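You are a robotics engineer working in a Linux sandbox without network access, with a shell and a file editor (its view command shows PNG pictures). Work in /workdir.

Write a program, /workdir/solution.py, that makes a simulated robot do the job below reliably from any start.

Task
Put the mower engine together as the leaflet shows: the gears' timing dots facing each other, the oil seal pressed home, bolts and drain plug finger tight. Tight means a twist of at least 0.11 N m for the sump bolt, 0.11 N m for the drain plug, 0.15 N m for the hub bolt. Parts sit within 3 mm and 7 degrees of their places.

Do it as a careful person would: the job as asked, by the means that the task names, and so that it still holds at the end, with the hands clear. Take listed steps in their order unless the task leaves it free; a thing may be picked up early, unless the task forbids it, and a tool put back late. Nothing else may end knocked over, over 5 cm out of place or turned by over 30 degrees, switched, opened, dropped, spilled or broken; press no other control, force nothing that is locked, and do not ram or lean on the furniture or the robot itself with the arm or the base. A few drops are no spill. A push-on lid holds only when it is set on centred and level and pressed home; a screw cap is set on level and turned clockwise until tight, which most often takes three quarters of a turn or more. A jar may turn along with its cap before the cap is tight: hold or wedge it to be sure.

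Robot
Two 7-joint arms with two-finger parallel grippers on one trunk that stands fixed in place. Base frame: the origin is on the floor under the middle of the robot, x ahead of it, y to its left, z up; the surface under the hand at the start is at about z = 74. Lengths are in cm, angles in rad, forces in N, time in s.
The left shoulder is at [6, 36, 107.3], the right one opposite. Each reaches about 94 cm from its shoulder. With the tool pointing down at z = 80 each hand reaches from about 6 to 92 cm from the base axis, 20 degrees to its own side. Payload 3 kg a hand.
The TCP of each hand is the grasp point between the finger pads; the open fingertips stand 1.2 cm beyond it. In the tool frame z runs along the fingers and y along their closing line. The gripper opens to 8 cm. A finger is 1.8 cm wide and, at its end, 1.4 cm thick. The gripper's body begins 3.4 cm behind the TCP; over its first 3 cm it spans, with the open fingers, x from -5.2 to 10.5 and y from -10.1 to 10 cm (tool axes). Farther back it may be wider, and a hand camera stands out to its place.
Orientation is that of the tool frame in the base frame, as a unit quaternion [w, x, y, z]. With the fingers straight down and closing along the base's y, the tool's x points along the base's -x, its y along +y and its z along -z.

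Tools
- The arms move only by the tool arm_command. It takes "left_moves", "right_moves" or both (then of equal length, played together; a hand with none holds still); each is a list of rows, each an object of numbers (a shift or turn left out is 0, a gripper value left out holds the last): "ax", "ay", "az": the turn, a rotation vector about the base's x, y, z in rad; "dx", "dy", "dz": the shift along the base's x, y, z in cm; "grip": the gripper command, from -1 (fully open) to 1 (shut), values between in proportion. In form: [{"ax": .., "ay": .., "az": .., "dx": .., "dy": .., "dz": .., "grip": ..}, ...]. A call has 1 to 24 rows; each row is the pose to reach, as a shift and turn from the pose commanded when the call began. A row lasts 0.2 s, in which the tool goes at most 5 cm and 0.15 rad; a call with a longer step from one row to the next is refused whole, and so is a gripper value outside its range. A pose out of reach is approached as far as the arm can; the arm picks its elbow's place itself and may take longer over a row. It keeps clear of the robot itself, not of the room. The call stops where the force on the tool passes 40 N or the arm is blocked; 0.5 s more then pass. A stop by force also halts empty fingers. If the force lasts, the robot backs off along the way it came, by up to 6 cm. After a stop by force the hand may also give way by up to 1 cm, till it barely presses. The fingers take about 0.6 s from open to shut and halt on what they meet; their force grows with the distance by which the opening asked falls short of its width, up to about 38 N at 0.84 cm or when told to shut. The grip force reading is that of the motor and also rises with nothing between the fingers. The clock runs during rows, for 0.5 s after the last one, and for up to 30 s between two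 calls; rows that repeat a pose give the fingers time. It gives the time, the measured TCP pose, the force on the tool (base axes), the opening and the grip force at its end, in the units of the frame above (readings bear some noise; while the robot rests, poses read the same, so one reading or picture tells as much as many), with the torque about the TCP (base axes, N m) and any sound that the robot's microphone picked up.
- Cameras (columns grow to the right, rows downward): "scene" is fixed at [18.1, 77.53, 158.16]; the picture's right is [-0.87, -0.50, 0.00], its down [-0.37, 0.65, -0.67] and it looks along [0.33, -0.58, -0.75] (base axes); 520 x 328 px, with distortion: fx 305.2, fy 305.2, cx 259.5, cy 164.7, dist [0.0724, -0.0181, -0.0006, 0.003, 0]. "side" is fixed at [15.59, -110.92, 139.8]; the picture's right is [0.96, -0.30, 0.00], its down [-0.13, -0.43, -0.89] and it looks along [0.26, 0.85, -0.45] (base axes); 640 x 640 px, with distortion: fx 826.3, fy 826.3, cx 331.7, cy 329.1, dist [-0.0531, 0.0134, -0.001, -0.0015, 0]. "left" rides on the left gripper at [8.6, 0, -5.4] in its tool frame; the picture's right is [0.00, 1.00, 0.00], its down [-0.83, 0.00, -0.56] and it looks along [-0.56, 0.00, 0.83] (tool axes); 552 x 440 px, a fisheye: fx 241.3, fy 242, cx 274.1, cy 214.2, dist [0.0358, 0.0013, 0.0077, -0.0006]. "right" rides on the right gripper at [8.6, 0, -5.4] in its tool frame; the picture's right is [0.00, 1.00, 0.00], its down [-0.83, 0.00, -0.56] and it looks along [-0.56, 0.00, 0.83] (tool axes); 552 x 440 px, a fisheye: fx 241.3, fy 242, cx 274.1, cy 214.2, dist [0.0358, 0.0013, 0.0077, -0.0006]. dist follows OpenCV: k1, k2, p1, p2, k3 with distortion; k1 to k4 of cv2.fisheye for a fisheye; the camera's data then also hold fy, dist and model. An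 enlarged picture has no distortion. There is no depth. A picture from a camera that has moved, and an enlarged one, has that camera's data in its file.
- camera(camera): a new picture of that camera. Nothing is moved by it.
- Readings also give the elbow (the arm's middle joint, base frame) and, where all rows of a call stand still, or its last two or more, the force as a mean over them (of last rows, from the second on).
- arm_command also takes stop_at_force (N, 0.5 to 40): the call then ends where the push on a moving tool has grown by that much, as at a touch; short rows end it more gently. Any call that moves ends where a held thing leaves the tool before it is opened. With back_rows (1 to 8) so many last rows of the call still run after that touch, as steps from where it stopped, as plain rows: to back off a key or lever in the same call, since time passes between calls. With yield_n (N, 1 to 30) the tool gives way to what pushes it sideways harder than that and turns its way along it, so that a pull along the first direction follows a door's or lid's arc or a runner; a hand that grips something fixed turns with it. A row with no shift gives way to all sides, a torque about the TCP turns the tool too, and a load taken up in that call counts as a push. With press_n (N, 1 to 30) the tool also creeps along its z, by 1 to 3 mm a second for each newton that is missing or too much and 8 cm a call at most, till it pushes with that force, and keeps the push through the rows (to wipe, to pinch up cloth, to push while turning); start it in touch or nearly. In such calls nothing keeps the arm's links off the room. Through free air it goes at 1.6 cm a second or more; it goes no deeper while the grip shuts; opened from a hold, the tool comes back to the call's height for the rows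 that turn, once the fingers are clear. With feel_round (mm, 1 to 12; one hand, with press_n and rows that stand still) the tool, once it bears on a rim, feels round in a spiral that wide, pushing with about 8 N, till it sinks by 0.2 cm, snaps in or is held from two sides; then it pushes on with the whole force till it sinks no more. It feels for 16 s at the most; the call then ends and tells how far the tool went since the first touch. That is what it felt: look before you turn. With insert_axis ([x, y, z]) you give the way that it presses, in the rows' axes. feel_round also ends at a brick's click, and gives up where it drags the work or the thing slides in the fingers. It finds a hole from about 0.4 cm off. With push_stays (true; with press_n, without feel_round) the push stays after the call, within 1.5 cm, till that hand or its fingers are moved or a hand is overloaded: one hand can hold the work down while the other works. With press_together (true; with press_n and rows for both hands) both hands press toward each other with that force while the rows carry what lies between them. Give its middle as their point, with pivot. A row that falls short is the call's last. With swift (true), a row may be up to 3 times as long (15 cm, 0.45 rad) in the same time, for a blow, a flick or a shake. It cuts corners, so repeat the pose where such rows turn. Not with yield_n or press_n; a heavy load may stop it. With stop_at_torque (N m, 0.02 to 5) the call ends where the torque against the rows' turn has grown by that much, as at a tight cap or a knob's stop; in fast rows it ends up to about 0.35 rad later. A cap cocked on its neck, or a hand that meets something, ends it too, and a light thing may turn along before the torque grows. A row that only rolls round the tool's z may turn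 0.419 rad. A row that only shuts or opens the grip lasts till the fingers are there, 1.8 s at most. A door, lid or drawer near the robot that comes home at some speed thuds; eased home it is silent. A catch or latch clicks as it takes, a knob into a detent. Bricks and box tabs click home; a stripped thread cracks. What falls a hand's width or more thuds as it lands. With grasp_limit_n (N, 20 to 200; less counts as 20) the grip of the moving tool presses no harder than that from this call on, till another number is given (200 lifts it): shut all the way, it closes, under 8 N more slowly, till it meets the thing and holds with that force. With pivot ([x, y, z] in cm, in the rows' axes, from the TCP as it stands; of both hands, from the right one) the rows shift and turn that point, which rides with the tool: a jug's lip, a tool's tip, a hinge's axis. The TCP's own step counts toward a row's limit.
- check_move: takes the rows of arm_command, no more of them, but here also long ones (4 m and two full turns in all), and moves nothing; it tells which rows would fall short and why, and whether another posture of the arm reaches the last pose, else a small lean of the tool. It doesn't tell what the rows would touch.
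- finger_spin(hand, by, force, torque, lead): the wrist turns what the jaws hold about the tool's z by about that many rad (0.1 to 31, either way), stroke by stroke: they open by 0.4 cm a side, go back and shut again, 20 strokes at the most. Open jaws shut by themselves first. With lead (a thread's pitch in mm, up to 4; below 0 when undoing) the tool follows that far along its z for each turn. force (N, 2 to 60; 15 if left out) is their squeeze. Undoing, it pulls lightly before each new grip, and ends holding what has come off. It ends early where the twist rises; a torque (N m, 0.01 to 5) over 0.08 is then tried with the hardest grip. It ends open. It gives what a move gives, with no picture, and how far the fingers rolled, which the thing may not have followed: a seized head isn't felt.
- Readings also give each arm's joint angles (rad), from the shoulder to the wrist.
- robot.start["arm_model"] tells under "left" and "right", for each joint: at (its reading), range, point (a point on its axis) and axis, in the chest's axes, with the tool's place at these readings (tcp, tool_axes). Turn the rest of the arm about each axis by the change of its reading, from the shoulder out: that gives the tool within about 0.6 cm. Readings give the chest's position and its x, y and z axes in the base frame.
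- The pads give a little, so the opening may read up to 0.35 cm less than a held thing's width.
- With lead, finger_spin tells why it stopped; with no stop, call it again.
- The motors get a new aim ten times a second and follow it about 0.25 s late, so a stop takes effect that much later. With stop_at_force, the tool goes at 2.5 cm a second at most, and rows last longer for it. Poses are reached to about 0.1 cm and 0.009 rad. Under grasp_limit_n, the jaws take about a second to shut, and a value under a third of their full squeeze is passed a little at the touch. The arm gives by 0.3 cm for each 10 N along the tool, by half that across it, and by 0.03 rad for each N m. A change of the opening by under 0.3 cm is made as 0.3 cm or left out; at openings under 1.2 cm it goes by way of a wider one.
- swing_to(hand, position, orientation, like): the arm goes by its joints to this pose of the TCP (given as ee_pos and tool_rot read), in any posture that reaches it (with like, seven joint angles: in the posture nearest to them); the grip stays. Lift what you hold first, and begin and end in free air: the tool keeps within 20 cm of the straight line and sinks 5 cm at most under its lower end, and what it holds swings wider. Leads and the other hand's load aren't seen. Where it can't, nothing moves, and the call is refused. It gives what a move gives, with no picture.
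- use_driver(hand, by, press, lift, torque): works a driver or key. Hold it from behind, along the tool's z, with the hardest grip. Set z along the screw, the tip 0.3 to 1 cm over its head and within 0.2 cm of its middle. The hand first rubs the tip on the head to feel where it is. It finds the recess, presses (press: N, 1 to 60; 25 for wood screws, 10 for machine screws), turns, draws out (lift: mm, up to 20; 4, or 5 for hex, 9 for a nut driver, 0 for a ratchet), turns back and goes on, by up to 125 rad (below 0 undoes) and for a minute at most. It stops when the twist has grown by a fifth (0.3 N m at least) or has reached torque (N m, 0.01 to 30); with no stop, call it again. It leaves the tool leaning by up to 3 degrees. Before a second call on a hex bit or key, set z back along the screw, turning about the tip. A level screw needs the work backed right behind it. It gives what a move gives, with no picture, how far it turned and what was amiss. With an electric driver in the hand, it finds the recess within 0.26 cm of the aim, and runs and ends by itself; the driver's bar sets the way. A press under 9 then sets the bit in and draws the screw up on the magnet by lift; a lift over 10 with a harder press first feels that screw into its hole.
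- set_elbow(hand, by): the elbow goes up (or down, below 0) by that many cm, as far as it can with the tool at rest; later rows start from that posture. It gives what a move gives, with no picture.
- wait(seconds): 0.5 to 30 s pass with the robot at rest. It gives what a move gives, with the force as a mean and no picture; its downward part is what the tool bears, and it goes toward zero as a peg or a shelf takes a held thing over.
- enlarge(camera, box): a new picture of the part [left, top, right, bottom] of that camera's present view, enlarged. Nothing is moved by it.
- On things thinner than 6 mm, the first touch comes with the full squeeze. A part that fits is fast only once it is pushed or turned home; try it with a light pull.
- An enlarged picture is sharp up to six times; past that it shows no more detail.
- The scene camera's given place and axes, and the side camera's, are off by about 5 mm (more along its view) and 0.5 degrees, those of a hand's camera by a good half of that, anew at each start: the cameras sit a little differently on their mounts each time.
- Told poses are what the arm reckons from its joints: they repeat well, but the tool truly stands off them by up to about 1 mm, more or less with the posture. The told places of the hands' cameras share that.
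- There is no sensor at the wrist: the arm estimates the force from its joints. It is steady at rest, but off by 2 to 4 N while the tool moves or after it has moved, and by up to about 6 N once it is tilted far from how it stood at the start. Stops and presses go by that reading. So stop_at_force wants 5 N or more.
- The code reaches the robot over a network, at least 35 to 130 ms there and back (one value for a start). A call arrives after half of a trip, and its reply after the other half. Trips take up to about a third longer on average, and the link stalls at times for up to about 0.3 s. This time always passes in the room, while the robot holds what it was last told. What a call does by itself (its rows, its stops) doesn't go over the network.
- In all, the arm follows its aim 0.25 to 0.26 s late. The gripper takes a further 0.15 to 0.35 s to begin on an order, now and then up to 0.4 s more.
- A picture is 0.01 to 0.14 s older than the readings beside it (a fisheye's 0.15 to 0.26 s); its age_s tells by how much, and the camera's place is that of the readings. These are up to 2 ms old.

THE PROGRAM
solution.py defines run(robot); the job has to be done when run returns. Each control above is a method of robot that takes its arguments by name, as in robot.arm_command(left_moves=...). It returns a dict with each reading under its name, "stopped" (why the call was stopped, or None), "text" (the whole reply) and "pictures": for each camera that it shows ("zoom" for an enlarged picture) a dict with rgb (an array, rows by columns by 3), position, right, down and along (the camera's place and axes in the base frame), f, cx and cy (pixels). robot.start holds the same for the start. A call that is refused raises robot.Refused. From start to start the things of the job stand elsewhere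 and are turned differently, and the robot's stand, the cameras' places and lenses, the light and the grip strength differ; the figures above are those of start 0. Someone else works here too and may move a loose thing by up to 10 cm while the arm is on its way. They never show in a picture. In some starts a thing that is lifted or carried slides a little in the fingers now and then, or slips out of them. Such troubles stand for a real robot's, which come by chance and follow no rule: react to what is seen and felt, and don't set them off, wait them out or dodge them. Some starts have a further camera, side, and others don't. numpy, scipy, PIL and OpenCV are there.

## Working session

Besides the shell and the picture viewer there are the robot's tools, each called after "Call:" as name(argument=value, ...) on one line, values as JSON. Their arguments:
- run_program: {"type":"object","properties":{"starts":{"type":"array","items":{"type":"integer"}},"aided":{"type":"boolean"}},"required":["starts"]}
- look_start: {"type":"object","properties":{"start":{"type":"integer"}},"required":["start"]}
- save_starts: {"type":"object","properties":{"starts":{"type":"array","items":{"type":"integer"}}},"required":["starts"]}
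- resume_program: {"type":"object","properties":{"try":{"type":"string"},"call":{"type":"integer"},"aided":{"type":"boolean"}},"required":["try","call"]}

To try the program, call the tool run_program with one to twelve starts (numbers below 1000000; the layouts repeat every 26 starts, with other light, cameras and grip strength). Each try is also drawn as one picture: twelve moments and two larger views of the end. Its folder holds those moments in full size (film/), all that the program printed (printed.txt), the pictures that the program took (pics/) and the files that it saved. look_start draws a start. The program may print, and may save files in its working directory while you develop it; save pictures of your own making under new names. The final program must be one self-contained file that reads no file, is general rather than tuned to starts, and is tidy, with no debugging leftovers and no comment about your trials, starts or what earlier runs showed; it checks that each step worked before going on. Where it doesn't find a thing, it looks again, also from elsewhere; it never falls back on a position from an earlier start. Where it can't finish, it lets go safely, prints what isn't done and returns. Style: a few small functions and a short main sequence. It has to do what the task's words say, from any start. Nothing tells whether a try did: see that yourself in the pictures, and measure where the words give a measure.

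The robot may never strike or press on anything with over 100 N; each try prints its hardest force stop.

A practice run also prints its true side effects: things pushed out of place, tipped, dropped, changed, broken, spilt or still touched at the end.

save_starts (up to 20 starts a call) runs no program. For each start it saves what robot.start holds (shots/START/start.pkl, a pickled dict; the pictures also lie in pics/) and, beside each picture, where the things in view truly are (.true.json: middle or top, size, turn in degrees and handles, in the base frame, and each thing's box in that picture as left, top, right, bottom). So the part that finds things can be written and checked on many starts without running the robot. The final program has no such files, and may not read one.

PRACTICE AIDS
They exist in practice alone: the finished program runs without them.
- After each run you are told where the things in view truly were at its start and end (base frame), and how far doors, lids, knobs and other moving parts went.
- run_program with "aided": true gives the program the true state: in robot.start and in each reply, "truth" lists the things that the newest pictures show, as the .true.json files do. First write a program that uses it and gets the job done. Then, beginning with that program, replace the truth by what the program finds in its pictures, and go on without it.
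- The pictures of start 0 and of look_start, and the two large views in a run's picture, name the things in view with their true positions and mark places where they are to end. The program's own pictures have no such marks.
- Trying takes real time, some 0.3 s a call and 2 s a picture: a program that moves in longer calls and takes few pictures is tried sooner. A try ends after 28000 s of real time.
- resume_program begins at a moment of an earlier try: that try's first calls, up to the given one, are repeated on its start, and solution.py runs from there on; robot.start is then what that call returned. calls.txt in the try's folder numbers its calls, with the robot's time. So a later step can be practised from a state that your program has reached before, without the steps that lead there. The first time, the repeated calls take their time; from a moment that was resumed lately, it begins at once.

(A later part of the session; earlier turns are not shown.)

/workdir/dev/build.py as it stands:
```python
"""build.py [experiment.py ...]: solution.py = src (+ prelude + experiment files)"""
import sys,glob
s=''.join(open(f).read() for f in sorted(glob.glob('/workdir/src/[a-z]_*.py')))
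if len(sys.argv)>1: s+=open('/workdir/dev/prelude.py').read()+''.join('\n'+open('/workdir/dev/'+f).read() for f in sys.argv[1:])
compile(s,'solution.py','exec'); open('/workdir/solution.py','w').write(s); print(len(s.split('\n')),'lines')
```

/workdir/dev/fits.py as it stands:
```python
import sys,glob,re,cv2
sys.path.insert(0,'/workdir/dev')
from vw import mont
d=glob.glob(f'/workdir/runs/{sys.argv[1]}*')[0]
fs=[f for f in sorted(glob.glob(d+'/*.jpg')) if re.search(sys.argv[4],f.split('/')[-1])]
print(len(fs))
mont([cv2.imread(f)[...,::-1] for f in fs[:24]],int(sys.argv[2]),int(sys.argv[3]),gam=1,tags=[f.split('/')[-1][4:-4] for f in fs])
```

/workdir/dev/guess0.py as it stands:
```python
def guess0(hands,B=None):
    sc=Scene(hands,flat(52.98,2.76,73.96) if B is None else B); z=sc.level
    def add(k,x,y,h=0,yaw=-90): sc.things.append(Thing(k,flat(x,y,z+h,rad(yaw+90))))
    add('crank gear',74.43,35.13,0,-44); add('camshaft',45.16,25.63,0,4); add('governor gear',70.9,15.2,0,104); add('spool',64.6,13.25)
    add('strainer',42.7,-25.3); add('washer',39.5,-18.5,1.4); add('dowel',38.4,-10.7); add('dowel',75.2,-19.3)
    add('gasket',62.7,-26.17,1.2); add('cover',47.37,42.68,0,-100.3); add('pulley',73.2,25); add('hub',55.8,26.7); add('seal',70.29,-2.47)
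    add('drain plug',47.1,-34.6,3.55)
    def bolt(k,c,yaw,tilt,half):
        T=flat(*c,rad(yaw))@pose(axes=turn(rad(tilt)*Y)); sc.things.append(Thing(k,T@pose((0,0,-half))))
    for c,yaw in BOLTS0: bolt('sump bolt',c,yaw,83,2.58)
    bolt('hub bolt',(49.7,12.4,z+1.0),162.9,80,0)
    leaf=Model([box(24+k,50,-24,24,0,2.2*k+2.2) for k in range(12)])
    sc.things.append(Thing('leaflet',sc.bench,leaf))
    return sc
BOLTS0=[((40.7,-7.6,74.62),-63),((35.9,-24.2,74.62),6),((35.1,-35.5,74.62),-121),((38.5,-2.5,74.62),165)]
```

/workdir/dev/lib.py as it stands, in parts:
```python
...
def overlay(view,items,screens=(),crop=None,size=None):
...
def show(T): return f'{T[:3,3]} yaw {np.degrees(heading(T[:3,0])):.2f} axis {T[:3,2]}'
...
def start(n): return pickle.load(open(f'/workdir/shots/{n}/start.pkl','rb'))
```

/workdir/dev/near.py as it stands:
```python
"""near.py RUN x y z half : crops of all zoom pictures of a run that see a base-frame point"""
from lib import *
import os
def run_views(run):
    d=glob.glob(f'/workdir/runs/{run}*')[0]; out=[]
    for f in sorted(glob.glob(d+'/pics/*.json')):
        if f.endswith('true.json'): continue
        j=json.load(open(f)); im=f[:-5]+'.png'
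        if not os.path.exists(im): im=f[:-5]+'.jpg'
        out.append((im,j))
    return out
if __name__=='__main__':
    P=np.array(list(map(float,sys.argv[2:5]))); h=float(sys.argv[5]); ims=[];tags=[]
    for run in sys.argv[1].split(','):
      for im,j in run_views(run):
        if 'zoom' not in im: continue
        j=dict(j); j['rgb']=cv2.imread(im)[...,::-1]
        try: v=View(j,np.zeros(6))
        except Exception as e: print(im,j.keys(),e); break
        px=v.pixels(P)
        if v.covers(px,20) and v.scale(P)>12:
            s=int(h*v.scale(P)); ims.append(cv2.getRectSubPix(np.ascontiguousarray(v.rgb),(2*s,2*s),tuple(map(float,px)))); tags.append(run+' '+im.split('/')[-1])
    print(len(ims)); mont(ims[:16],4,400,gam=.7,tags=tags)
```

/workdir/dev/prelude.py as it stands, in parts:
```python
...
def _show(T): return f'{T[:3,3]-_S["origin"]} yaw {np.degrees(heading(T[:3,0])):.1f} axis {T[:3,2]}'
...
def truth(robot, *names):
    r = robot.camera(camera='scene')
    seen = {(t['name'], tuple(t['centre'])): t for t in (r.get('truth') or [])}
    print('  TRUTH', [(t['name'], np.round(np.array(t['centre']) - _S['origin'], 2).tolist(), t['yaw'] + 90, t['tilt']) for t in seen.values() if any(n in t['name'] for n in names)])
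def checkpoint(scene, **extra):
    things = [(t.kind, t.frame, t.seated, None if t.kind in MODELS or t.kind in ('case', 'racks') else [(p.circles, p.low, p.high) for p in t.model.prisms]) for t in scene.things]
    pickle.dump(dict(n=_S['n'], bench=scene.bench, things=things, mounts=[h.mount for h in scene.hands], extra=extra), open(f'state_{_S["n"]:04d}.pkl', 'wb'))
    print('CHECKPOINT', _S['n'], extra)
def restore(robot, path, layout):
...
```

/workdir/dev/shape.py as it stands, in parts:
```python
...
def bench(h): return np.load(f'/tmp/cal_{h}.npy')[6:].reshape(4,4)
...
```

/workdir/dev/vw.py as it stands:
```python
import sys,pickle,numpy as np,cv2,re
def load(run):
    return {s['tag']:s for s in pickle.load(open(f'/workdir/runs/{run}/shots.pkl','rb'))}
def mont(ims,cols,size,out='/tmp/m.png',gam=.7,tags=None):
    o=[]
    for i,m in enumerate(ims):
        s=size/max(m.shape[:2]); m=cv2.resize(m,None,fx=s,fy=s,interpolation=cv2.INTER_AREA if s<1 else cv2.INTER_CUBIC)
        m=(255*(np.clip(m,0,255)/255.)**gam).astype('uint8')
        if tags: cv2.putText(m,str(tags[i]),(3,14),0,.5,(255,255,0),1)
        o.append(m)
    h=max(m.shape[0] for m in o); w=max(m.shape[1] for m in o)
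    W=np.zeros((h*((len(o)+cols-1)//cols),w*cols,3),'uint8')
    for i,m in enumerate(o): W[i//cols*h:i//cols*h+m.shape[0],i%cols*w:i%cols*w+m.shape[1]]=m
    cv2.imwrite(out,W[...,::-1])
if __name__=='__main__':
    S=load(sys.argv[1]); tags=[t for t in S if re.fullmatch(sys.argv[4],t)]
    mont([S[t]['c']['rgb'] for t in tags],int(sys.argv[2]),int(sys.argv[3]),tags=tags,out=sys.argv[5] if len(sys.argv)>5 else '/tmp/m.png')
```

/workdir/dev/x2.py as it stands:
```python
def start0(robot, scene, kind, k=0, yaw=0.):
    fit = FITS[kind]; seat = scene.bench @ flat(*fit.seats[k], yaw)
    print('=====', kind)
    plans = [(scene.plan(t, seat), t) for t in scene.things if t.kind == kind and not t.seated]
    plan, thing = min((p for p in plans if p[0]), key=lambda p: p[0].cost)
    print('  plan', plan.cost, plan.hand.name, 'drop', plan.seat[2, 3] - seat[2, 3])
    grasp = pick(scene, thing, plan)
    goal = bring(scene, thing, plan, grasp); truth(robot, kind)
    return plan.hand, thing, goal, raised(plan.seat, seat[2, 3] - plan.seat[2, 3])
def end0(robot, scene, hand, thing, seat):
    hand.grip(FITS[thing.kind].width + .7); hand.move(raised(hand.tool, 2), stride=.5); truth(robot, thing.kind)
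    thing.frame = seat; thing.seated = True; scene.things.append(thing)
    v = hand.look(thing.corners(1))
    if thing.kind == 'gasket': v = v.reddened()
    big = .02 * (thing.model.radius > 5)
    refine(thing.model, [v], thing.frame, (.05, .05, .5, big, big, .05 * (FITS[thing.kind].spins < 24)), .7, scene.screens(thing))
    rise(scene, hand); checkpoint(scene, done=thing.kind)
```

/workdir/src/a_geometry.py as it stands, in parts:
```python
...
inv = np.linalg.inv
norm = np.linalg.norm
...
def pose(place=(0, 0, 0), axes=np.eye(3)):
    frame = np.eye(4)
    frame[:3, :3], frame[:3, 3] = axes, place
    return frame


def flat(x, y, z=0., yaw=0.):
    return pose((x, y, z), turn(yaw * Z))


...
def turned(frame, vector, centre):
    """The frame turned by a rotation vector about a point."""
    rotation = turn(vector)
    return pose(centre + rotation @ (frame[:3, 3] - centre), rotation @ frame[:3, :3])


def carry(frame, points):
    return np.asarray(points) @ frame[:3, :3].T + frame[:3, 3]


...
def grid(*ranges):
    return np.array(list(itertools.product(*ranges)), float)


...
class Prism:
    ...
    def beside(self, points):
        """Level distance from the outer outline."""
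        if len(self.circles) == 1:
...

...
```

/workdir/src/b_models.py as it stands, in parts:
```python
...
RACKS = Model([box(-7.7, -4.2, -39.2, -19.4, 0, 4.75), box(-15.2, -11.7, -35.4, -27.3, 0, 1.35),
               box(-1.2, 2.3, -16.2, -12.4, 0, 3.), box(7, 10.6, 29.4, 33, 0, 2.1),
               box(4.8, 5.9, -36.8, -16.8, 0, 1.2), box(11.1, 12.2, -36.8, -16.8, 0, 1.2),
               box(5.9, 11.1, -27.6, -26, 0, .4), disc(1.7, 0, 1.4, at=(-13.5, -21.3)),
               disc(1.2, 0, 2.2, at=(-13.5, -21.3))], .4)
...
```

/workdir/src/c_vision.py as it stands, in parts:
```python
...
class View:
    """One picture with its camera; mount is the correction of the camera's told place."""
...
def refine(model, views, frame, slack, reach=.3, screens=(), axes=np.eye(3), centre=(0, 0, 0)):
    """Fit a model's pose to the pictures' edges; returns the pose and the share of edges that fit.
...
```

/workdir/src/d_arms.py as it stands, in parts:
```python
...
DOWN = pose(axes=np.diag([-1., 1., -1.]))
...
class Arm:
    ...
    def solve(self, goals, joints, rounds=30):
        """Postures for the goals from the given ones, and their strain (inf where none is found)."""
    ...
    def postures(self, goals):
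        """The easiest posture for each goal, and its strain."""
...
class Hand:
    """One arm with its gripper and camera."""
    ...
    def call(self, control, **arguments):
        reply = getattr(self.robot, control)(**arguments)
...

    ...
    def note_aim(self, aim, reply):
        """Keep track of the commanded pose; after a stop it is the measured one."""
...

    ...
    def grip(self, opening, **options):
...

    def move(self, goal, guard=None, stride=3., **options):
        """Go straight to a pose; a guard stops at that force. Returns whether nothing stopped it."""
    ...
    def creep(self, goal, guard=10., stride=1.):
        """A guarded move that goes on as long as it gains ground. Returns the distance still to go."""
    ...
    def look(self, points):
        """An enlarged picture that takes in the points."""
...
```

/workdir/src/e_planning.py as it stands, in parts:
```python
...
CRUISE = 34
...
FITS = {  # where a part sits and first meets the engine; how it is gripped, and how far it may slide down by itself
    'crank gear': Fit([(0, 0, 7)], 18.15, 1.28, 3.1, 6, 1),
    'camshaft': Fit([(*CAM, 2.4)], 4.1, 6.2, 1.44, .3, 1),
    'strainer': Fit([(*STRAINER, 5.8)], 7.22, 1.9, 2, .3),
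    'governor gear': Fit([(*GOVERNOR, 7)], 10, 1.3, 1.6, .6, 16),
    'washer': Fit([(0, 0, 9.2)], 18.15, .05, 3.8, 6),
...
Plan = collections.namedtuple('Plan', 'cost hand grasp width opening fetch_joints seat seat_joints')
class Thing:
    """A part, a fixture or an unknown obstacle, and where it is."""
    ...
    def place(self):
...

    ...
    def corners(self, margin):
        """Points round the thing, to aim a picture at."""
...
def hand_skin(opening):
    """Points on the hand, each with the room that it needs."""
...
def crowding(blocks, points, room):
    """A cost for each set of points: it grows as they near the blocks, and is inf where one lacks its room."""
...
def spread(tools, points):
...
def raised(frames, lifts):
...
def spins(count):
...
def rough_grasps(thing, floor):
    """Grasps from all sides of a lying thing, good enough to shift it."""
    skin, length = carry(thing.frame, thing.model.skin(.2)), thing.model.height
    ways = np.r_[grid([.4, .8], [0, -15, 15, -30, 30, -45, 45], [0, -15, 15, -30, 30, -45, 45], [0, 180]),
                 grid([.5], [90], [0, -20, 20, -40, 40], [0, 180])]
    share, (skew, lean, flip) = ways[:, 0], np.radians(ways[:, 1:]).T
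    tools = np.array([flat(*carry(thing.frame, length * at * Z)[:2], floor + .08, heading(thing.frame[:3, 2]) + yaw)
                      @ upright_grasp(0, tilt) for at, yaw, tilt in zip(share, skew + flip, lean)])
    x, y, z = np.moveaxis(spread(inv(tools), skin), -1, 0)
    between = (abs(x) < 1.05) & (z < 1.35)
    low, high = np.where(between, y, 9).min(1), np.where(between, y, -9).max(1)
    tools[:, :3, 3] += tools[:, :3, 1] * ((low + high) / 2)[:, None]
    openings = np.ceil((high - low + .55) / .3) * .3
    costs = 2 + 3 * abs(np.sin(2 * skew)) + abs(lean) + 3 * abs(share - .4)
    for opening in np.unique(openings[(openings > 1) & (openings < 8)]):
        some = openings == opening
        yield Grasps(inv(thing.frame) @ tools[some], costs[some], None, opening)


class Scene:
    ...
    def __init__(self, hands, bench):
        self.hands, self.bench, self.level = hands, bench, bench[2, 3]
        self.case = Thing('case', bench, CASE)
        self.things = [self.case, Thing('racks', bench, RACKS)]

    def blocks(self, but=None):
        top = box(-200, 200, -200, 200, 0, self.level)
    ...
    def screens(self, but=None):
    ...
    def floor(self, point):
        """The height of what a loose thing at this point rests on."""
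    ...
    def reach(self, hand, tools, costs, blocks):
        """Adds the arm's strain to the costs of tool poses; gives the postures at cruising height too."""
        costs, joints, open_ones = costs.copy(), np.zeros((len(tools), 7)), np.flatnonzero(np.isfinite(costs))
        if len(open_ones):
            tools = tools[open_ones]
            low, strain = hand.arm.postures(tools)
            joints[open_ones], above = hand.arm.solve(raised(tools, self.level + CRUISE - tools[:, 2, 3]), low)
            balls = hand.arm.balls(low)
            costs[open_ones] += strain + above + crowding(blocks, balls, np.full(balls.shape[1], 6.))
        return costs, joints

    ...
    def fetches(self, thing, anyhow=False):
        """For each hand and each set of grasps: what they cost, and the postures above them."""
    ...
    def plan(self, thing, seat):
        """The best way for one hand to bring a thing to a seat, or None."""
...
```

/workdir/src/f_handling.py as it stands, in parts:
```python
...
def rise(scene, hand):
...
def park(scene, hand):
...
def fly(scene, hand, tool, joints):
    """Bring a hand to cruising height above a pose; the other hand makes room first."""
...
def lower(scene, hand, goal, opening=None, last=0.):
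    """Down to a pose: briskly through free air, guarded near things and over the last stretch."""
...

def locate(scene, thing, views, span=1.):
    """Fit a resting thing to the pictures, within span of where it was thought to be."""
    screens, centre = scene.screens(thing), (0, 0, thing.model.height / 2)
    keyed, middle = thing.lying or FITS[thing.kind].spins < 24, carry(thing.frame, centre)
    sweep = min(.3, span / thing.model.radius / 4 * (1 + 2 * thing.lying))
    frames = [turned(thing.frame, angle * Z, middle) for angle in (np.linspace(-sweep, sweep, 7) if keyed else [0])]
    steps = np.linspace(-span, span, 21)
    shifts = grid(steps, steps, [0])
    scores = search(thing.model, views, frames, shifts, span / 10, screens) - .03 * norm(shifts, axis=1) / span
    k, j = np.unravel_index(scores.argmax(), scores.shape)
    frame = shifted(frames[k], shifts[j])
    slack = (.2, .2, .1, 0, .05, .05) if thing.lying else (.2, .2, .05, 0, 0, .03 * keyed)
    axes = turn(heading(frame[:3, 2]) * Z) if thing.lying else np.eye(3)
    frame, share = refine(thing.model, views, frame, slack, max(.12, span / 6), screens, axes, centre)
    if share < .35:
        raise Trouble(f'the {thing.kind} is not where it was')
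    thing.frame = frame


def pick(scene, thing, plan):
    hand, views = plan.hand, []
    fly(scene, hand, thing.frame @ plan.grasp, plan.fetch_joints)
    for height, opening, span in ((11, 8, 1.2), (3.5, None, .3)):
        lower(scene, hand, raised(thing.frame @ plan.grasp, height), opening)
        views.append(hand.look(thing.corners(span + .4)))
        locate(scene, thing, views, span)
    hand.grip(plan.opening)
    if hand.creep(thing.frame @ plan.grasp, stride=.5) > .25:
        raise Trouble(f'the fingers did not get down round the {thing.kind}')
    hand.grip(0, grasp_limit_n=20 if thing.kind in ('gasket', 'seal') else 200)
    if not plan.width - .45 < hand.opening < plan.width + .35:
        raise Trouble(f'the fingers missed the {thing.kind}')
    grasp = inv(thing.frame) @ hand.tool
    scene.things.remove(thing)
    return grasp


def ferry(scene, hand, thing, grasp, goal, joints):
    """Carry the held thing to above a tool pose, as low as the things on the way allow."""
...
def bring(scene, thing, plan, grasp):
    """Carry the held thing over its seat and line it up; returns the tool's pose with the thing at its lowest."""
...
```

View /tmp/m.png

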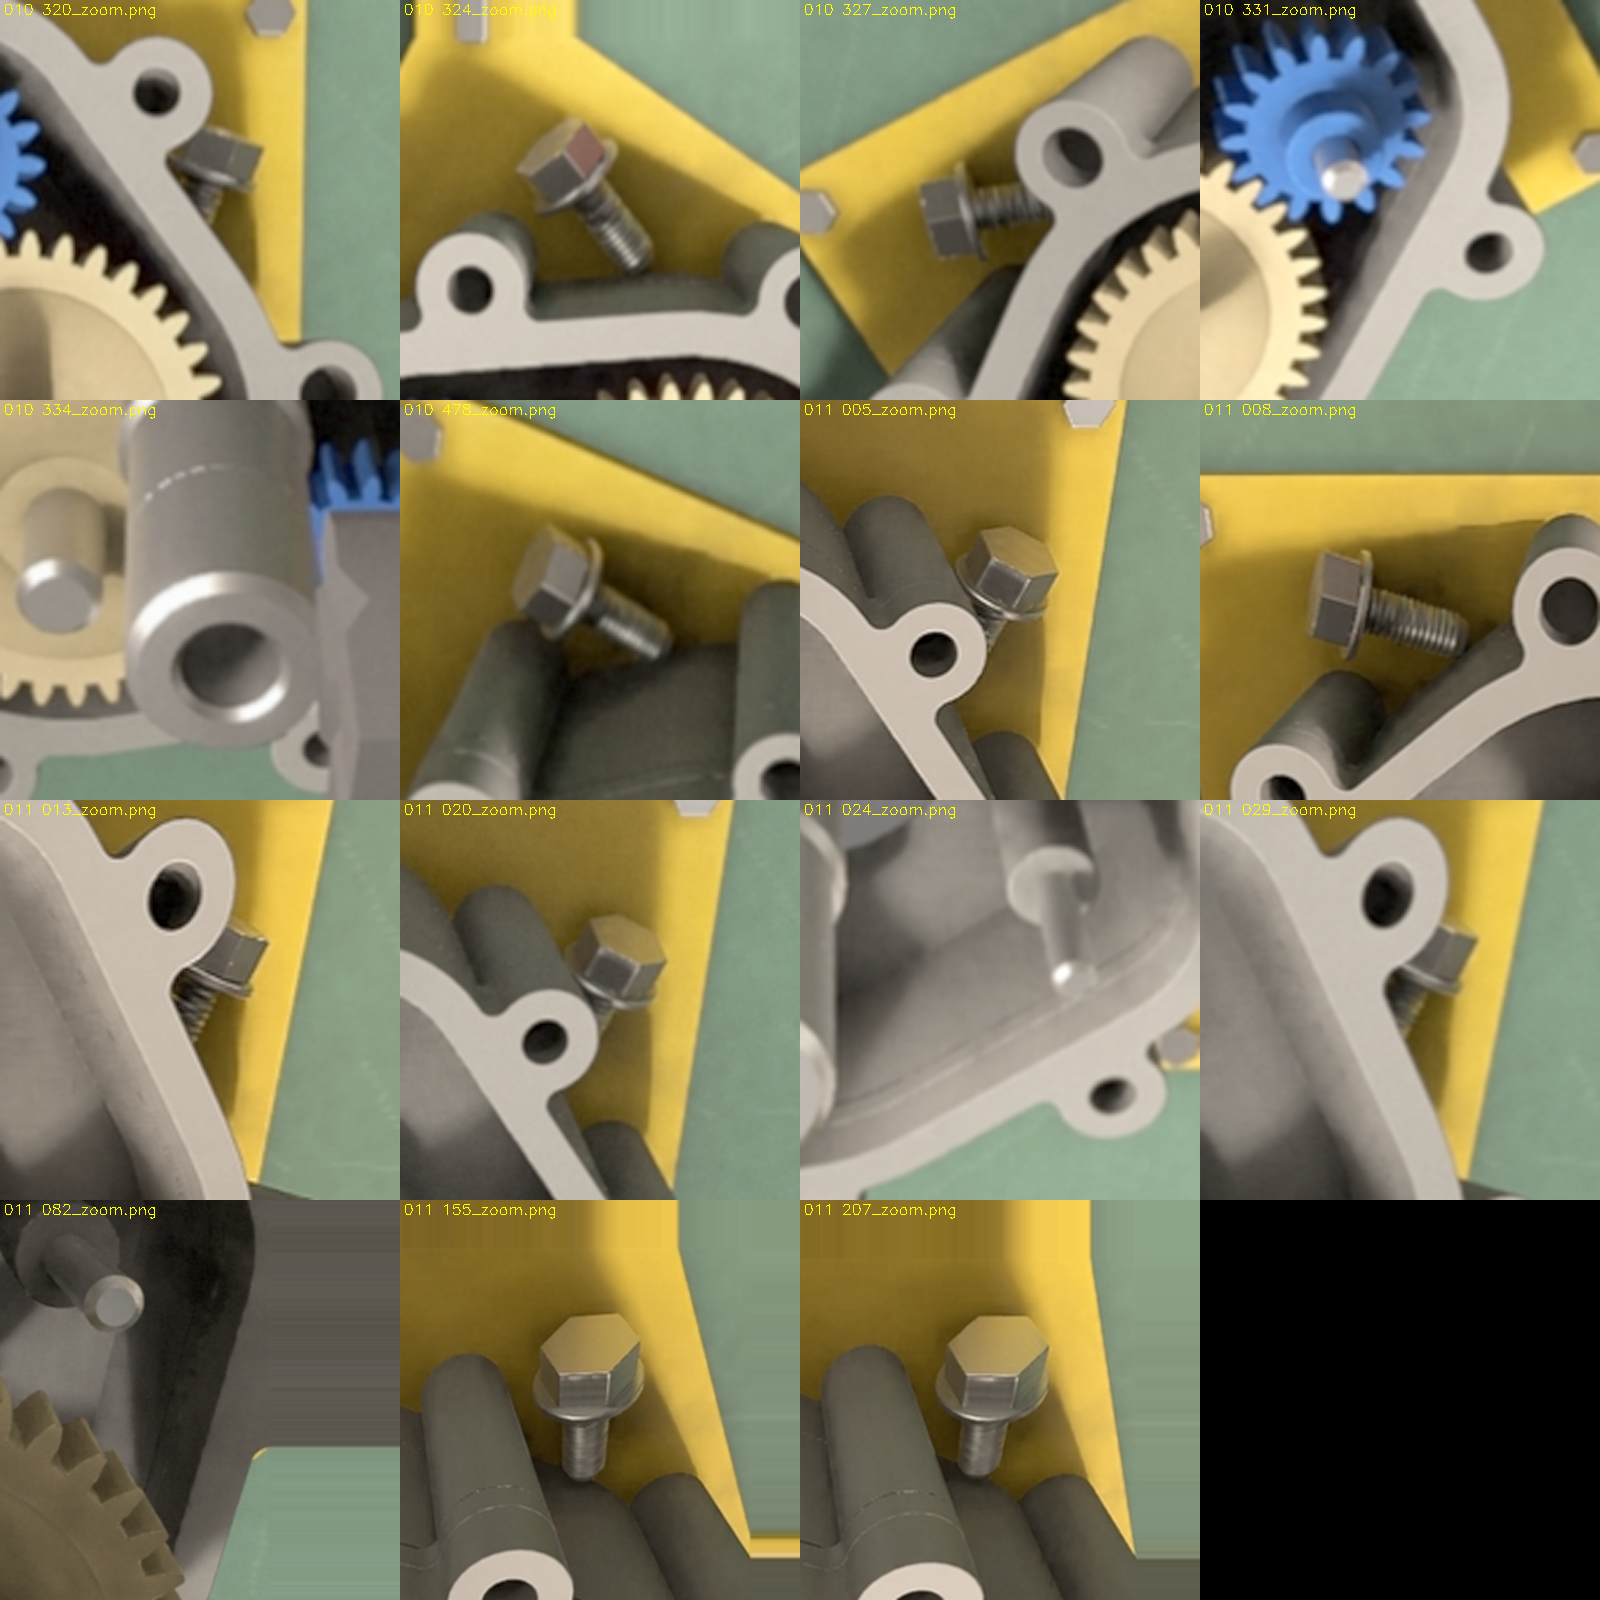

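```bash
cd /workdir && python3 - <<'E'
p='/workdir/src/e_planning.py'; s=open(p).read()
s=s.replace('''grid([.4, .8], [0, -15, 15, -30, 30, -45, 45], [0, -15, 15, -30, 30, -45, 45], [0, 180]),
                 grid([.5], [90], [0, -20, 20, -40, 40], [0, 180])]''','''grid([.2, .5, .8, 1, 1.2], range(-45, 46, 15), range(-45, 46, 15), [0, 180]),
                 grid([.5], [90], range(-40, 41, 20), [0, 180])]''')
s=s.replace('''    costs = 2 + 3 * abs(np.sin(2 * skew)) + abs(lean) + 3 * abs(share - .4)
    for opening in np.unique(openings[(openings > 1) & (openings < 8)]):
        some = openings == opening
''','''    covered = ((abs(x) < .8) & (z < 1.1) & (z > -.6)).sum(1)
    costs = 3 * abs(np.sin(2 * skew)) + abs(lean) + 2 * abs(share - .5) + 60 / (covered + 1)
    for opening in np.unique(openings[(covered > 15) & (openings < 8)]):
        some = (covered > 15) & (openings == opening)
''')
open(p,'w').write(s)
E
cat > dev/p3.py <<'E'
from lib import *
from near import run_views
exec(open('/workdir/dev/guess0.py').read())
st=pickle.load(open('/workdir/runs/015_start0/state_0313.pkl','rb'))
class R: start=start(0)
hands=[Hand(R,n,dict(R.start)) for n in ('left','right')]
sc=guess0(hands,st['bench'])
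for t in list(sc.things):
    if t.kind in ('crank gear','camshaft','governor gear','spool','strainer','washer','dowel','gasket'): sc.things.remove(t)
    if t.kind=='cover': t.frame=sc.bench@flat(0,0,8.12); t.seated=True
hb=[t for t in sc.things if t.kind=='hub bolt'][0]
vs=[]
for im,j in run_views('011'):
    if im.endswith(('008_zoom.png','155_zoom.png','005_zoom.png')): j['rgb']=cv2.imread(im)[...,::-1]; vs.append(View(j,st['mounts'][0]))
for sp in (1,.3): locate(sc,hb,vs,sp); print(show(inv(sc.bench)@hb.frame))
mont([overlay(v,[(hb.model,hb.frame)],sc.screens(hb),1.5) for v in vs],3,450)
for t in sc.things:
    if t.lying:
        t0=time.time()
        best=sorted((round(f.min(),2),h.name,round(g.opening,2),(t.frame@g.tools[f.argmin()])[:3,2].round(2).tolist(),g.tools[f.argmin()][:3,3].round(2).tolist()) for h,g,f,j in sc.fetches(t,True))
        print(t.kind,t.place,time.time()-t0,*best[:3],sep='\n  ')
E
cd dev && python3 p3.py | cut -c1-260
```

```text
[-3.339  9.556  1.015] yaw 161.40 axis [-0.923  0.314  0.221]
[-3.401  9.599  0.932] yaw 162.03 axis [-0.916  0.299  0.269]
sump bolt
  [39.537 -5.318 74.306]
  2.2113397121429443
  (np.float64(3.87), 'left', np.float64(2.4), [-0.05, 0.25, -0.97], [-0.73, 0.08, 4.24])
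  (np.float64(4.06), 'right', np.float64(2.4), [-0.05, 0.25, -0.97], [-0.73, 0.08, 4.24])
  (np.float64(4.49), 'right', np.float64(2.7), [-0.0, -0.0, -1.0], [-0.54, 0.06, 4.23])
sump bolt
  [ 33.353 -24.468  74.306]
  1.082059621810913
  (np.float64(1.51), 'left', np.float64(1.5), [0.0, -0.0, -1.0], [-0.73, 0.0, 2.67])
  (np.float64(2.13), 'right', np.float64(1.5), [0.0, -0.0, -1.0], [-0.73, 0.0, 2.67])
  (np.float64(2.93), 'left', np.float64(2.1), [0.0, -0.0, -1.0], [-0.73, -0.01, 2.67])
sump bolt
  [ 36.419 -33.305  74.306]
  1.1502759456634521
  (np.float64(1.38), 'left', np.float64(1.5), [0.0, 0.0, -1.0], [-0.73, 0.0, 2.67])
  (np.float64(2.01), 'left', np.float64(2.4), [-0.13, -0.22, -0.97], [-0.74, 0.0, 4.22])
  (np.float64(2.47), 'right', np.float64(1.5), [-0.13, -0.22, -0.97], [-0.92, 0.0, 2.69])
sump bolt
  [40.974 -3.163 74.306]
  2.2973127365112305
  (np.float64(1.79), 'left', np.float64(2.4), [-0.0, -0.0, -1.0], [-0.54, -0.0, 4.19])
  (np.float64(1.79), 'right', np.float64(2.4), [-0.0, -0.0, -1.0], [-0.54, -0.0, 4.19])
  (np.float64(2.78), 'left', np.float64(1.5), [0.25, -0.07, -0.97], [-0.92, -0.0, 2.69])
hub bolt
  [49.59  12.352 75.009]
  3.3661863803863525
  (np.float64(7.85), 'right', np.float64(2.7), [0.59, -0.39, -0.71], [-0.11, -0.44, 4.22])
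  (np.float64(8.04), 'right', np.float64(3.0), [0.47, -0.53, -0.71], [-0.18, -0.71, 3.96])
  (np.float64(8.8), 'left', np.float64(3.0), [0.32, -0.63, -0.71], [-0.36, -0.49, 3.3])
```

View /tmp/m.png

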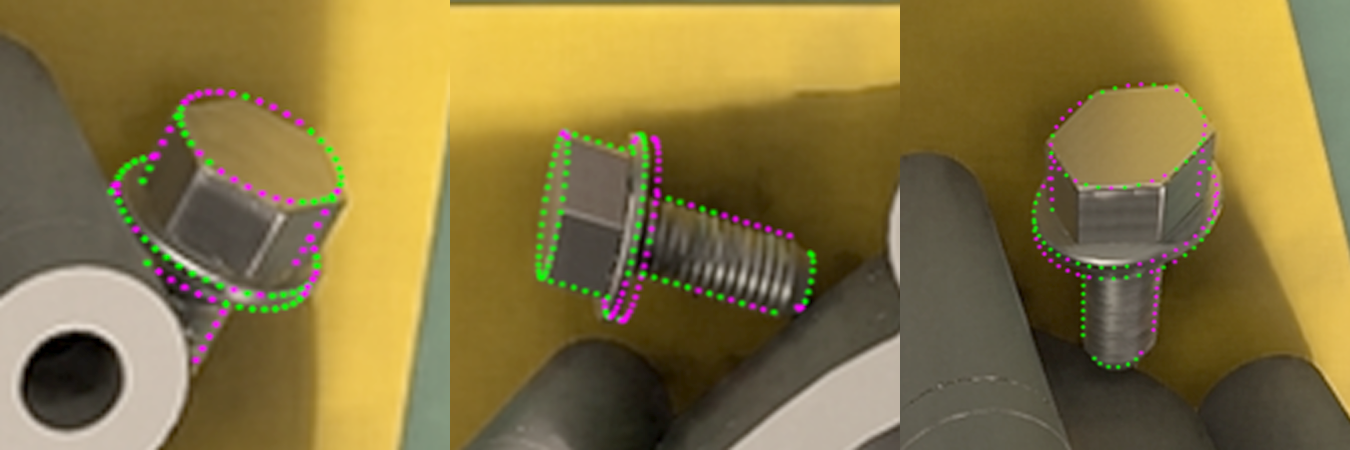

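```bash
cd /workdir && python3 - <<'E'
p='/workdir/src/e_planning.py'; s=open(p).read()
s+='''
    def clearings(self, thing):
        """Spots of bare bench top, the roomiest and handiest first."""
        spots = np.c_[self.bare, np.full(len(self.bare), self.level)]
        room = np.min([block.beside(spots) + 4 * (block.high < self.level + 4) for block in self.blocks(thing)[1:]], 0)
        worth = np.minimum(room, thing.model.radius + 9) - .08 * norm(spots - thing.place, axis=1)
        worth -= .15 * abs(spots[:, 0] - 52) + .1 * abs(spots[:, 1])
        chosen = []
        for spot in spots[np.argsort(-worth)]:
            if len(chosen) < 5 and all(norm(spot - other) > 9 for other in chosen):
                chosen.append(spot)
        return chosen

    def plan_shift(self, thing, seat, skip=0):
        """A way to set a thing down at a place from where it can be brought to its seat, or None."""
        options = sorted(((cost, hand, grasps.tools[k], *grasps[2:], joints[k])
                          for hand, grasps, costs, joints in self.fetches(thing, True)
                          for k, cost in enumerate(costs) if cost == costs.min() < np.inf), key=lambda way: way[0])
        start, blocks = thing.frame, self.blocks(thing)
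        foot = pose((*carry(start, thing.model.height / 2 * Z)[:2], self.floor(thing.place)))
        for cost, hand, grasp, width, opening, joints in (options * (skip + 1))[skip:skip + 3]:
            for spot in self.clearings(thing):
                frames, skin = pose(spot) @ spins(12) @ inv(foot) @ start, hand_skin(opening + .5)
                tools = frames @ grasp
                costs, ends = self.reach(hand, tools, crowding(blocks, spread(tools, skin), skin[:, 3]), blocks)
                for k in np.argsort(costs + abs(ends - joints).max(1) / 4)[:min(3, np.isfinite(costs).sum())]:
                    thing.frame = frames[k]
                    onward, thing.frame = self.plan(thing, seat), start
                    if onward:
                        return Plan(cost + onward.cost, hand, grasp, width, opening, joints, frames[k], ends[k])
        return None
'''
s=s.replace("        self.things = [self.case, Thing('racks', bench, RACKS)]\n","        self.things = [self.case, Thing('racks', bench, RACKS)]\n        self.bare = grid(range(-14, 30, 2), range(-42, 46, 2)) + bench[:2, 3]\n")
open(p,'w').write(s)
p='/workdir/src/f_handling.py'; s=open(p).read()
s=s.replace('''    if not plan.width - .45 < hand.opening < plan.width + .35:''','''    if hand.opening < .4 or plan.width and not plan.width - .45 < hand.opening < plan.width + .35:''')
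s+='''

def shift(scene, thing, plan):
    """Set a thing down at a handier place."""
    hand, grasp = plan.hand, pick(scene, thing, plan)
    ferry(scene, hand, thing, grasp, raised(plan.seat @ grasp, 2), plan.seat_joints)
    lower(scene, hand, raised(plan.seat @ grasp, 1.5))
    hand.creep(raised(plan.seat @ grasp, .1), stride=.4)
    hand.grip(hand.opening + 1.5)
    thing.frame = plan.seat
    scene.things.append(thing)
'''
open(p,'w').write(s)
E
cat > dev/x5.py <<'E'
def fix_bolts(scene):
    g = guess0(scene.hands, scene.bench)
    scene.things = [t for t in scene.things if 'bolt' not in t.kind] + [t for t in g.things if 'bolt' in t.kind]
def spin(hand, **kw):
    hand.note_aim(hand.tool, hand.call('finger_spin', hand=hand.name, **kw)); hand.aim = hand.tool
def screw_pose(scene, seat, top, side):
    return flat(*seat[:2, 3], top + .55, side + math.pi) @ DOWN
def run(robot):
    robot, scene, _ = restore(robot, '/workdir/runs/015_start0/state_0313.pkl', 0)
    fix_bolts(scene)
    h = scene.hands[0]
    try:
        park(scene, h)
        for by in (.5, 1., 2., 3., -2.):
            h.grip(2.2); spin(h, by=by)
        thing = min((t for t in scene.things if t.kind == 'sump bolt'), key=lambda t: t.place[1])
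        seat = scene.bench @ flat(*FITS['sump bolt'].seats[0]); plan = scene.plan(thing, seat); hand = plan.hand
        print('plan', plan.cost, hand.name, plan.width, plan.seat[2, 3] - seat[2, 3])
        grasp = pick(scene, thing, plan)
        goal = bring(scene, thing, plan, grasp); truth(robot, 'bolt')
        print('left', hand.creep(goal, 10, .25)); truth(robot, 'bolt')
        hand.grip(2.6); truth(robot, 'bolt'); hand.move(raised(hand.tool, 2.5), stride=.5)
        thing.frame = seat; thing.seated = True; scene.things.append(thing)
        refine(thing.model, [hand.look(thing.corners(1))], thing.frame, (.05, .05, .5, 0, 0, 0), .4, scene.screens(thing))
        rise(scene, hand); checkpoint(scene)
    except (Trouble, robot.Refused) as e:
        print('TROUBLE', e)
E
python3 dev/build.py guess0.py x2.py x5.py
```

```text
1172 lines
```

Call:
resume_program(try="015_start0", call=313, aided=true)

```text
start 0: the program ran to its end; ended at 518 s after 17 calls; force stops 0; side effects: none; picture: runs/016_start0/film.png
truly, at the start (base frame, cm): crank gear middle [74.5, 35.2, 75.1], turned -44.0 degrees; camshaft middle [45.2, 25.7, 78.0], turned 4.0 degrees; governor gear middle [70.9, 15.2, 75.1], turned 104.0 degrees; governor spool middle [64.6, 13.3, 74.7], turned 79.0 degrees; oil strainer middle [42.7, -25.3, 75.5], turned -86.0 degrees; thrust washer middle [39.5, -18.5, 75.5], turned -90.0 degrees; dowel pin middle [75.2, -19.3, 75.2], turned -74.0 degrees; dowel pin middle [38.4, -10.7, 75.2], turned 82.0 degrees; sump gasket middle [61.1, -23.8, 75.3], turned -90.0 degrees; sump cover middle [46.2, 45.4, 76.6], turned -100.0 degrees; drive pulley middle [73.2, 25.0, 74.9], turned 44.0 degrees; drive hub middle [55.9,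 26.7, 75.6], turned -152.0 degrees; oil seal middle [70.3, -2.4, 74.4], turned -92.0 degrees; sump bolt middle [35.9, -24.2, 74.6], turned -108.0 degrees; sump bolt middle [35.1, -35.5, 74.6], turned -31.0 degrees; sump bolt middle [40.7, -7.6, 74.7], turned 27.0 degrees
truly, at the end (base frame, cm): crank gear middle [53.0, 2.8, 82.1], turned -90.0 degrees; camshaft middle [53.0, 8.2, 80.4], turned -91.0 degrees; governor gear middle [48.0, 6.9, 82.1], turned 68.0 degrees; governor spool middle [48.0, 6.9, 83.8], turned -161.0 degrees; oil strainer middle [47.6, 0.4, 81.3], turned -26.0 degrees; thrust washer middle [53.0, 2.8, 83.3], turned -49.0 degrees; dowel pin middle [52.1, 13.9, 82.0], turned 45.0 degrees; dowel pin middle [51.1, -3.5, 82.0], turned -12.0 degrees; sump gasket middle [51.3, 5.2, 82.1], turned -90.0 degrees; sump cover middle [51.4, 5.2, 84.8], turned -90.0 degrees; drive pulley middle [73.2, 25.0, 74.9], turned 44.0 degrees; drive hub middle [55.9, 26.7, 75.6], turned -152.0 degrees; oil seal middle [70.3, -2.4, 74.4], turned -92.0 degrees; sump bolt middle [35.9, -24.2, 74.6], turned -108.0 degrees; sump bolt middle [35.1, -35.5, 74.6], turned -31.0 degrees; sump bolt middle [40.7, -7.6, 74.7], turned 27.0 degrees
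19 t498 finge l  {'by': 1.0} -> [-23.05, 59.24, 38.01] side 180 tilt 0.2 F[-1.8, 0.2, -1.7] M[-0.08, -0.12, -0.01] o0.0 g0.0 fingers rolled: 0.0 strokes: 0 stopped: the jaws are shut, and hold nothing
   320 t499 arm_c l 2x[0.0, 0.0, 0.0, 0.0, 0.0, 0.0] g2.2  -> [-23.06, 59.24, 38.01] side 180 tilt 0.2 F[-1.8, 0.2, -1.7] M[-0.08, -0.13, -0.01] o2.21 g0.0
   321 t502 finge l  {'by': 2.0} -> [-23.05, 59.24, 38.01] side 180 tilt 0.2 F[-1.8, 0.3, -1.7] M[-0.09, -0.14, -0.01] o0.0 g0.0 fingers rolled: 0.0 strokes: 0 stopped: the jaws are shut, and hold nothing
   322 t503 arm_c l 2x[0.0, 0.0, 0.0, 0.0, 0.0, 0.0] g2.2  -> [-23.05, 59.24, 38.01] side 180 tilt 0.2 F[-1.8, 0.2, -1.7] M[-0.08, -0.14, -0.02] o2.21 g0.0
   323 t506 finge l  {'by': 3.0} -> [-23.05, 59.24, 38.01] side 180 tilt 0.2 F[-1.9, 0.3, -1.7] M[-0.08, -0.14, -0.02] o0.0 g0.0 fingers rolled: 0.0 strokes: 0 stopped: the jaws are shut, and hold nothing
   324 t508 arm_c l 2x[0.0, 0.0, 0.0, 0.0, 0.0, 0.0] g2.2  -> [-23.05, 59.24, 38.01] side 180 tilt 0.2 F[-1.8, 0.3, -1.7] M[-0.08, -0.13, -0.01] o2.21 g0.0
   325 t510 finge l  {'by': -2.0} -> [-23.06, 59.24, 38.01] side 180 tilt 0.2 F[-1.9, 0.2, -1.7] M[-0.07, -0.14, -0.01] o0.05 g0.1 fingers rolled: 0.0 strokes: 0 stopped: the jaws are shut, and hold nothing
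plan 4.15888110976696 right 1.3 0.0
   326 t513 swing r   -> [-19.44, -40.81, 34.03] side -121 tilt 14.8 F[1.6, -0.1, 0.5] M[0.0, 0.16, 0.0] o1.63 g0.0 dq 0.00 q [-0.326, -1.004, 0.087, 2.873, 0.342, 1.222, -1.421]
   327 t516 arm_c r 8x[0.0, 0.0, -21.31, 0.0, 0.0, 0.0] g8.0  -> [-19.33, -40.9, 12.65] side -121 tilt 14.9 F[1.4, 1.0, 1.1] M[-0.08, 0.16, 0.02] o7.99 g0.1
  fit_0328_001_sumpbolt share 0.49 at [-16.127 -36.164   0.289] yaw -139.0 axis [-0.75  -0.654  0.092] moved [0.095 0.021 0.061] turned [ 1.132 -1.265 -0.723]
   329 t517 arm_c r 5x[-0.93, 0.99, -1.69, 0.02, -0.02, -0.31]  -> [-19.32, -40.9, 12.66] side -121 tilt 14.9 F[1.4, 1.0, 1.1] M[-0.08, 0.16, 0.03] o7.99 g0.1 right hand out of reach, approached as far as the arm can: row 1 (row 1: joint 4 at its end (1 is at the shoulder); short by 0.8 cm and 0.105 rad)
   330 t518 arm_c r 10x[-1.07, 1.02, -7.58, 0.02, -0.02, -0.31] {'stop_at_force': 10.0} -> [-19.35, -40.8, 11.66] side -123 tilt 15.0 F[1.7, 0.3, 0.7] M[-0.25, 0.14, 0.13] o7.99 g0.0 right hand out of reach, approached as far as the arm can: row 2 (row 2: joint 4 at its end (1 is at the shoulder); short by 1.0 cm and 0.035 rad)
TROUBLE the hand met something on its way down
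```

```bash
cd /workdir && grep "^   32[7-9]\|^   330" runs/016_start0/printed.txt | cut -c1-120; python3 - <<'E'
import pickle,numpy as np
s=pickle.load(open('shots/0/start.pkl','rb')); m=s['arm_model']['right']
print(np.array(m['range']).T); print(np.array(m['point'])); print(m['tcp'])
E
python3 dev/fits.py 016 1 700 bolt
```

```text
   327 t516 arm_c r 8x[0.0, 0.0, -21.31, 0.0, 0.0, 0.0] g8.0  -> [-19.33, -40.9, 12.65] side -121 tilt 14.9 F[1.4, 1.0, 
   329 t517 arm_c r 5x[-0.93, 0.99, -1.69, 0.02, -0.02, -0.31]  -> [-19.32, -40.9, 12.66] side -121 tilt 14.9 F[1.4, 1.0
   330 t518 arm_c r 10x[-1.07, 1.02, -7.58, 0.02, -0.02, -0.31] {'stop_at_force': 10.0} -> [-19.35, -40.8, 11.66] side -
[[-2.86234 -1.72788 -2.86234  0.10472 -2.86234 -0.57596 -3.64774]
 [ 2.86234  1.72788  2.86234  3.03687  2.86234  3.12414  2.07694]]
[[  6.   -36.     0.  ]
 [  6.   -36.     0.  ]
 [ -2.58 -37.77  30.36]
 [  4.87 -35.02  32.62]
 [ 41.08 -22.49  24.01]
 [ 41.08 -22.49  24.01]
 [ 49.42 -19.69  13.3 ]]
[49.41, -19.69, 3.3]
1
```

View /tmp/m.png

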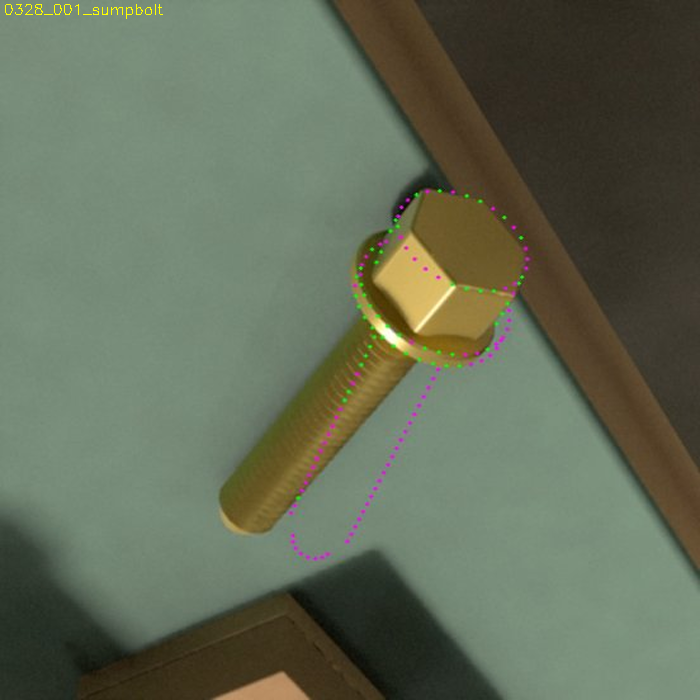

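```bash
cd /workdir && python3 - <<'E'
p='/workdir/src/e_planning.py'; s=open(p).read()
s=s.replace('''            joints[open_ones], above = hand.arm.solve(raised(tools, self.level + CRUISE - tools[:, 2, 3]), low)
''','''            halfway, between = hand.arm.solve(raised(tools, self.level + 14 - tools[:, 2, 3]), low, 12)
            joints[open_ones], above = hand.arm.solve(raised(tools, self.level + CRUISE - tools[:, 2, 3]), halfway, 20)
''').replace("strain + above + crowding","strain + (between + above) / 2 + crowding")
open(p,'w').write(s)
p='/workdir/src/f_handling.py'; s=open(p).read()
s=s.replace('def locate(scene, thing, views, span=1.):','def locate(scene, thing, views, span=1., sweep=None):')
s=s.replace('''    sweep = min(.3, span / thing.model.radius / 4 * (1 + 2 * thing.lying))
    frames = [turned(thing.frame, angle * Z, middle) for angle in (np.linspace(-sweep, sweep, 7) if keyed else [0])]
''','''    sweep = sweep or min(.3, span / thing.model.radius / 4 * (1 + 2 * thing.lying))
    angles = np.linspace(-sweep, sweep, max(7, int(sweep / .05))) if keyed else [0]
    frames = [turned(thing.frame, angle * Z, middle) for angle in angles]
''')
open(p,'w').write(s)
E
cat > dev/x5.py <<'E'
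def fix_bolts(scene):
    g = guess0(scene.hands, scene.bench)
    scene.things = [t for t in scene.things if 'bolt' not in t.kind] + [t for t in g.things if 'bolt' in t.kind]
def spin(hand, **kw):
    hand.note_aim(hand.tool, hand.call('finger_spin', hand=hand.name, **kw)); hand.aim = hand.tool
def relook(scene, hand, thing, span=2.):
    views = [hand.look(thing.corners(span + 2))]
    locate(scene, thing, views, span, math.pi); locate(scene, thing, views, .4)
def insert0(robot, scene, thing, k):
    seat = scene.bench @ flat(*FITS[thing.kind].seats[k]); plan = scene.plan(thing, seat)
    if not plan:
        plan = scene.plan_shift(thing, seat); print('shift', plan.cost, plan.hand.name, plan.opening, _show(plan.seat))
        shift(scene, thing, plan); plan.hand.move(raised(plan.hand.tool, 9)); relook(scene, plan.hand, thing)
        plan = scene.plan(thing, seat)
    hand = plan.hand
    print('plan', plan.cost, hand.name, plan.width, plan.seat[2, 3] - seat[2, 3])
    grasp = pick(scene, thing, plan)
    goal = bring(scene, thing, plan, grasp); truth(robot, 'bolt')
    print('left', hand.creep(goal, 10, .25)); truth(robot, 'bolt')
    hand.grip(2 * thing.model.radius + .8); truth(robot, 'bolt'); hand.move(raised(hand.tool, 2.5), stride=.5)
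    thing.frame = seat; thing.seated = True; scene.things.append(thing)
    refine(thing.model, [hand.look(thing.corners(1))], thing.frame, (.05, .05, .5, 0, 0, 0), .4, scene.screens(thing))
    rise(scene, hand); checkpoint(scene)
E
cat > dev/x6.py <<'E'
def run(robot):
    robot, scene, _ = restore(robot, '/workdir/runs/015_start0/state_0313.pkl', 0)
    fix_bolts(scene)
    h = scene.hands[0]
    try:
        bolts = sorted((t for t in scene.things if t.kind == 'sump bolt'), key=lambda t: t.place[1])
        tool = flat(42, -18, scene.level + 25, 0) @ DOWN
        fly(scene, h, tool, h.arm.postures(tool[None])[0][0]); h.move(tool, grip=8)
        for b in bolts[:2]: relook(scene, h, b)
        tool = flat(40, -8, scene.level + 25, 0) @ DOWN
        h.move(tool)
        for b in bolts[2:]: relook(scene, h, b)
        for k, b in zip((2, 0, 3, 1), bolts): insert0(robot, scene, b, k)
    except (Trouble, robot.Refused) as e:
        print('TROUBLE', e)
E
python3 dev/build.py guess0.py x2.py x5.py x6.py
```

```text
1186 lines
```

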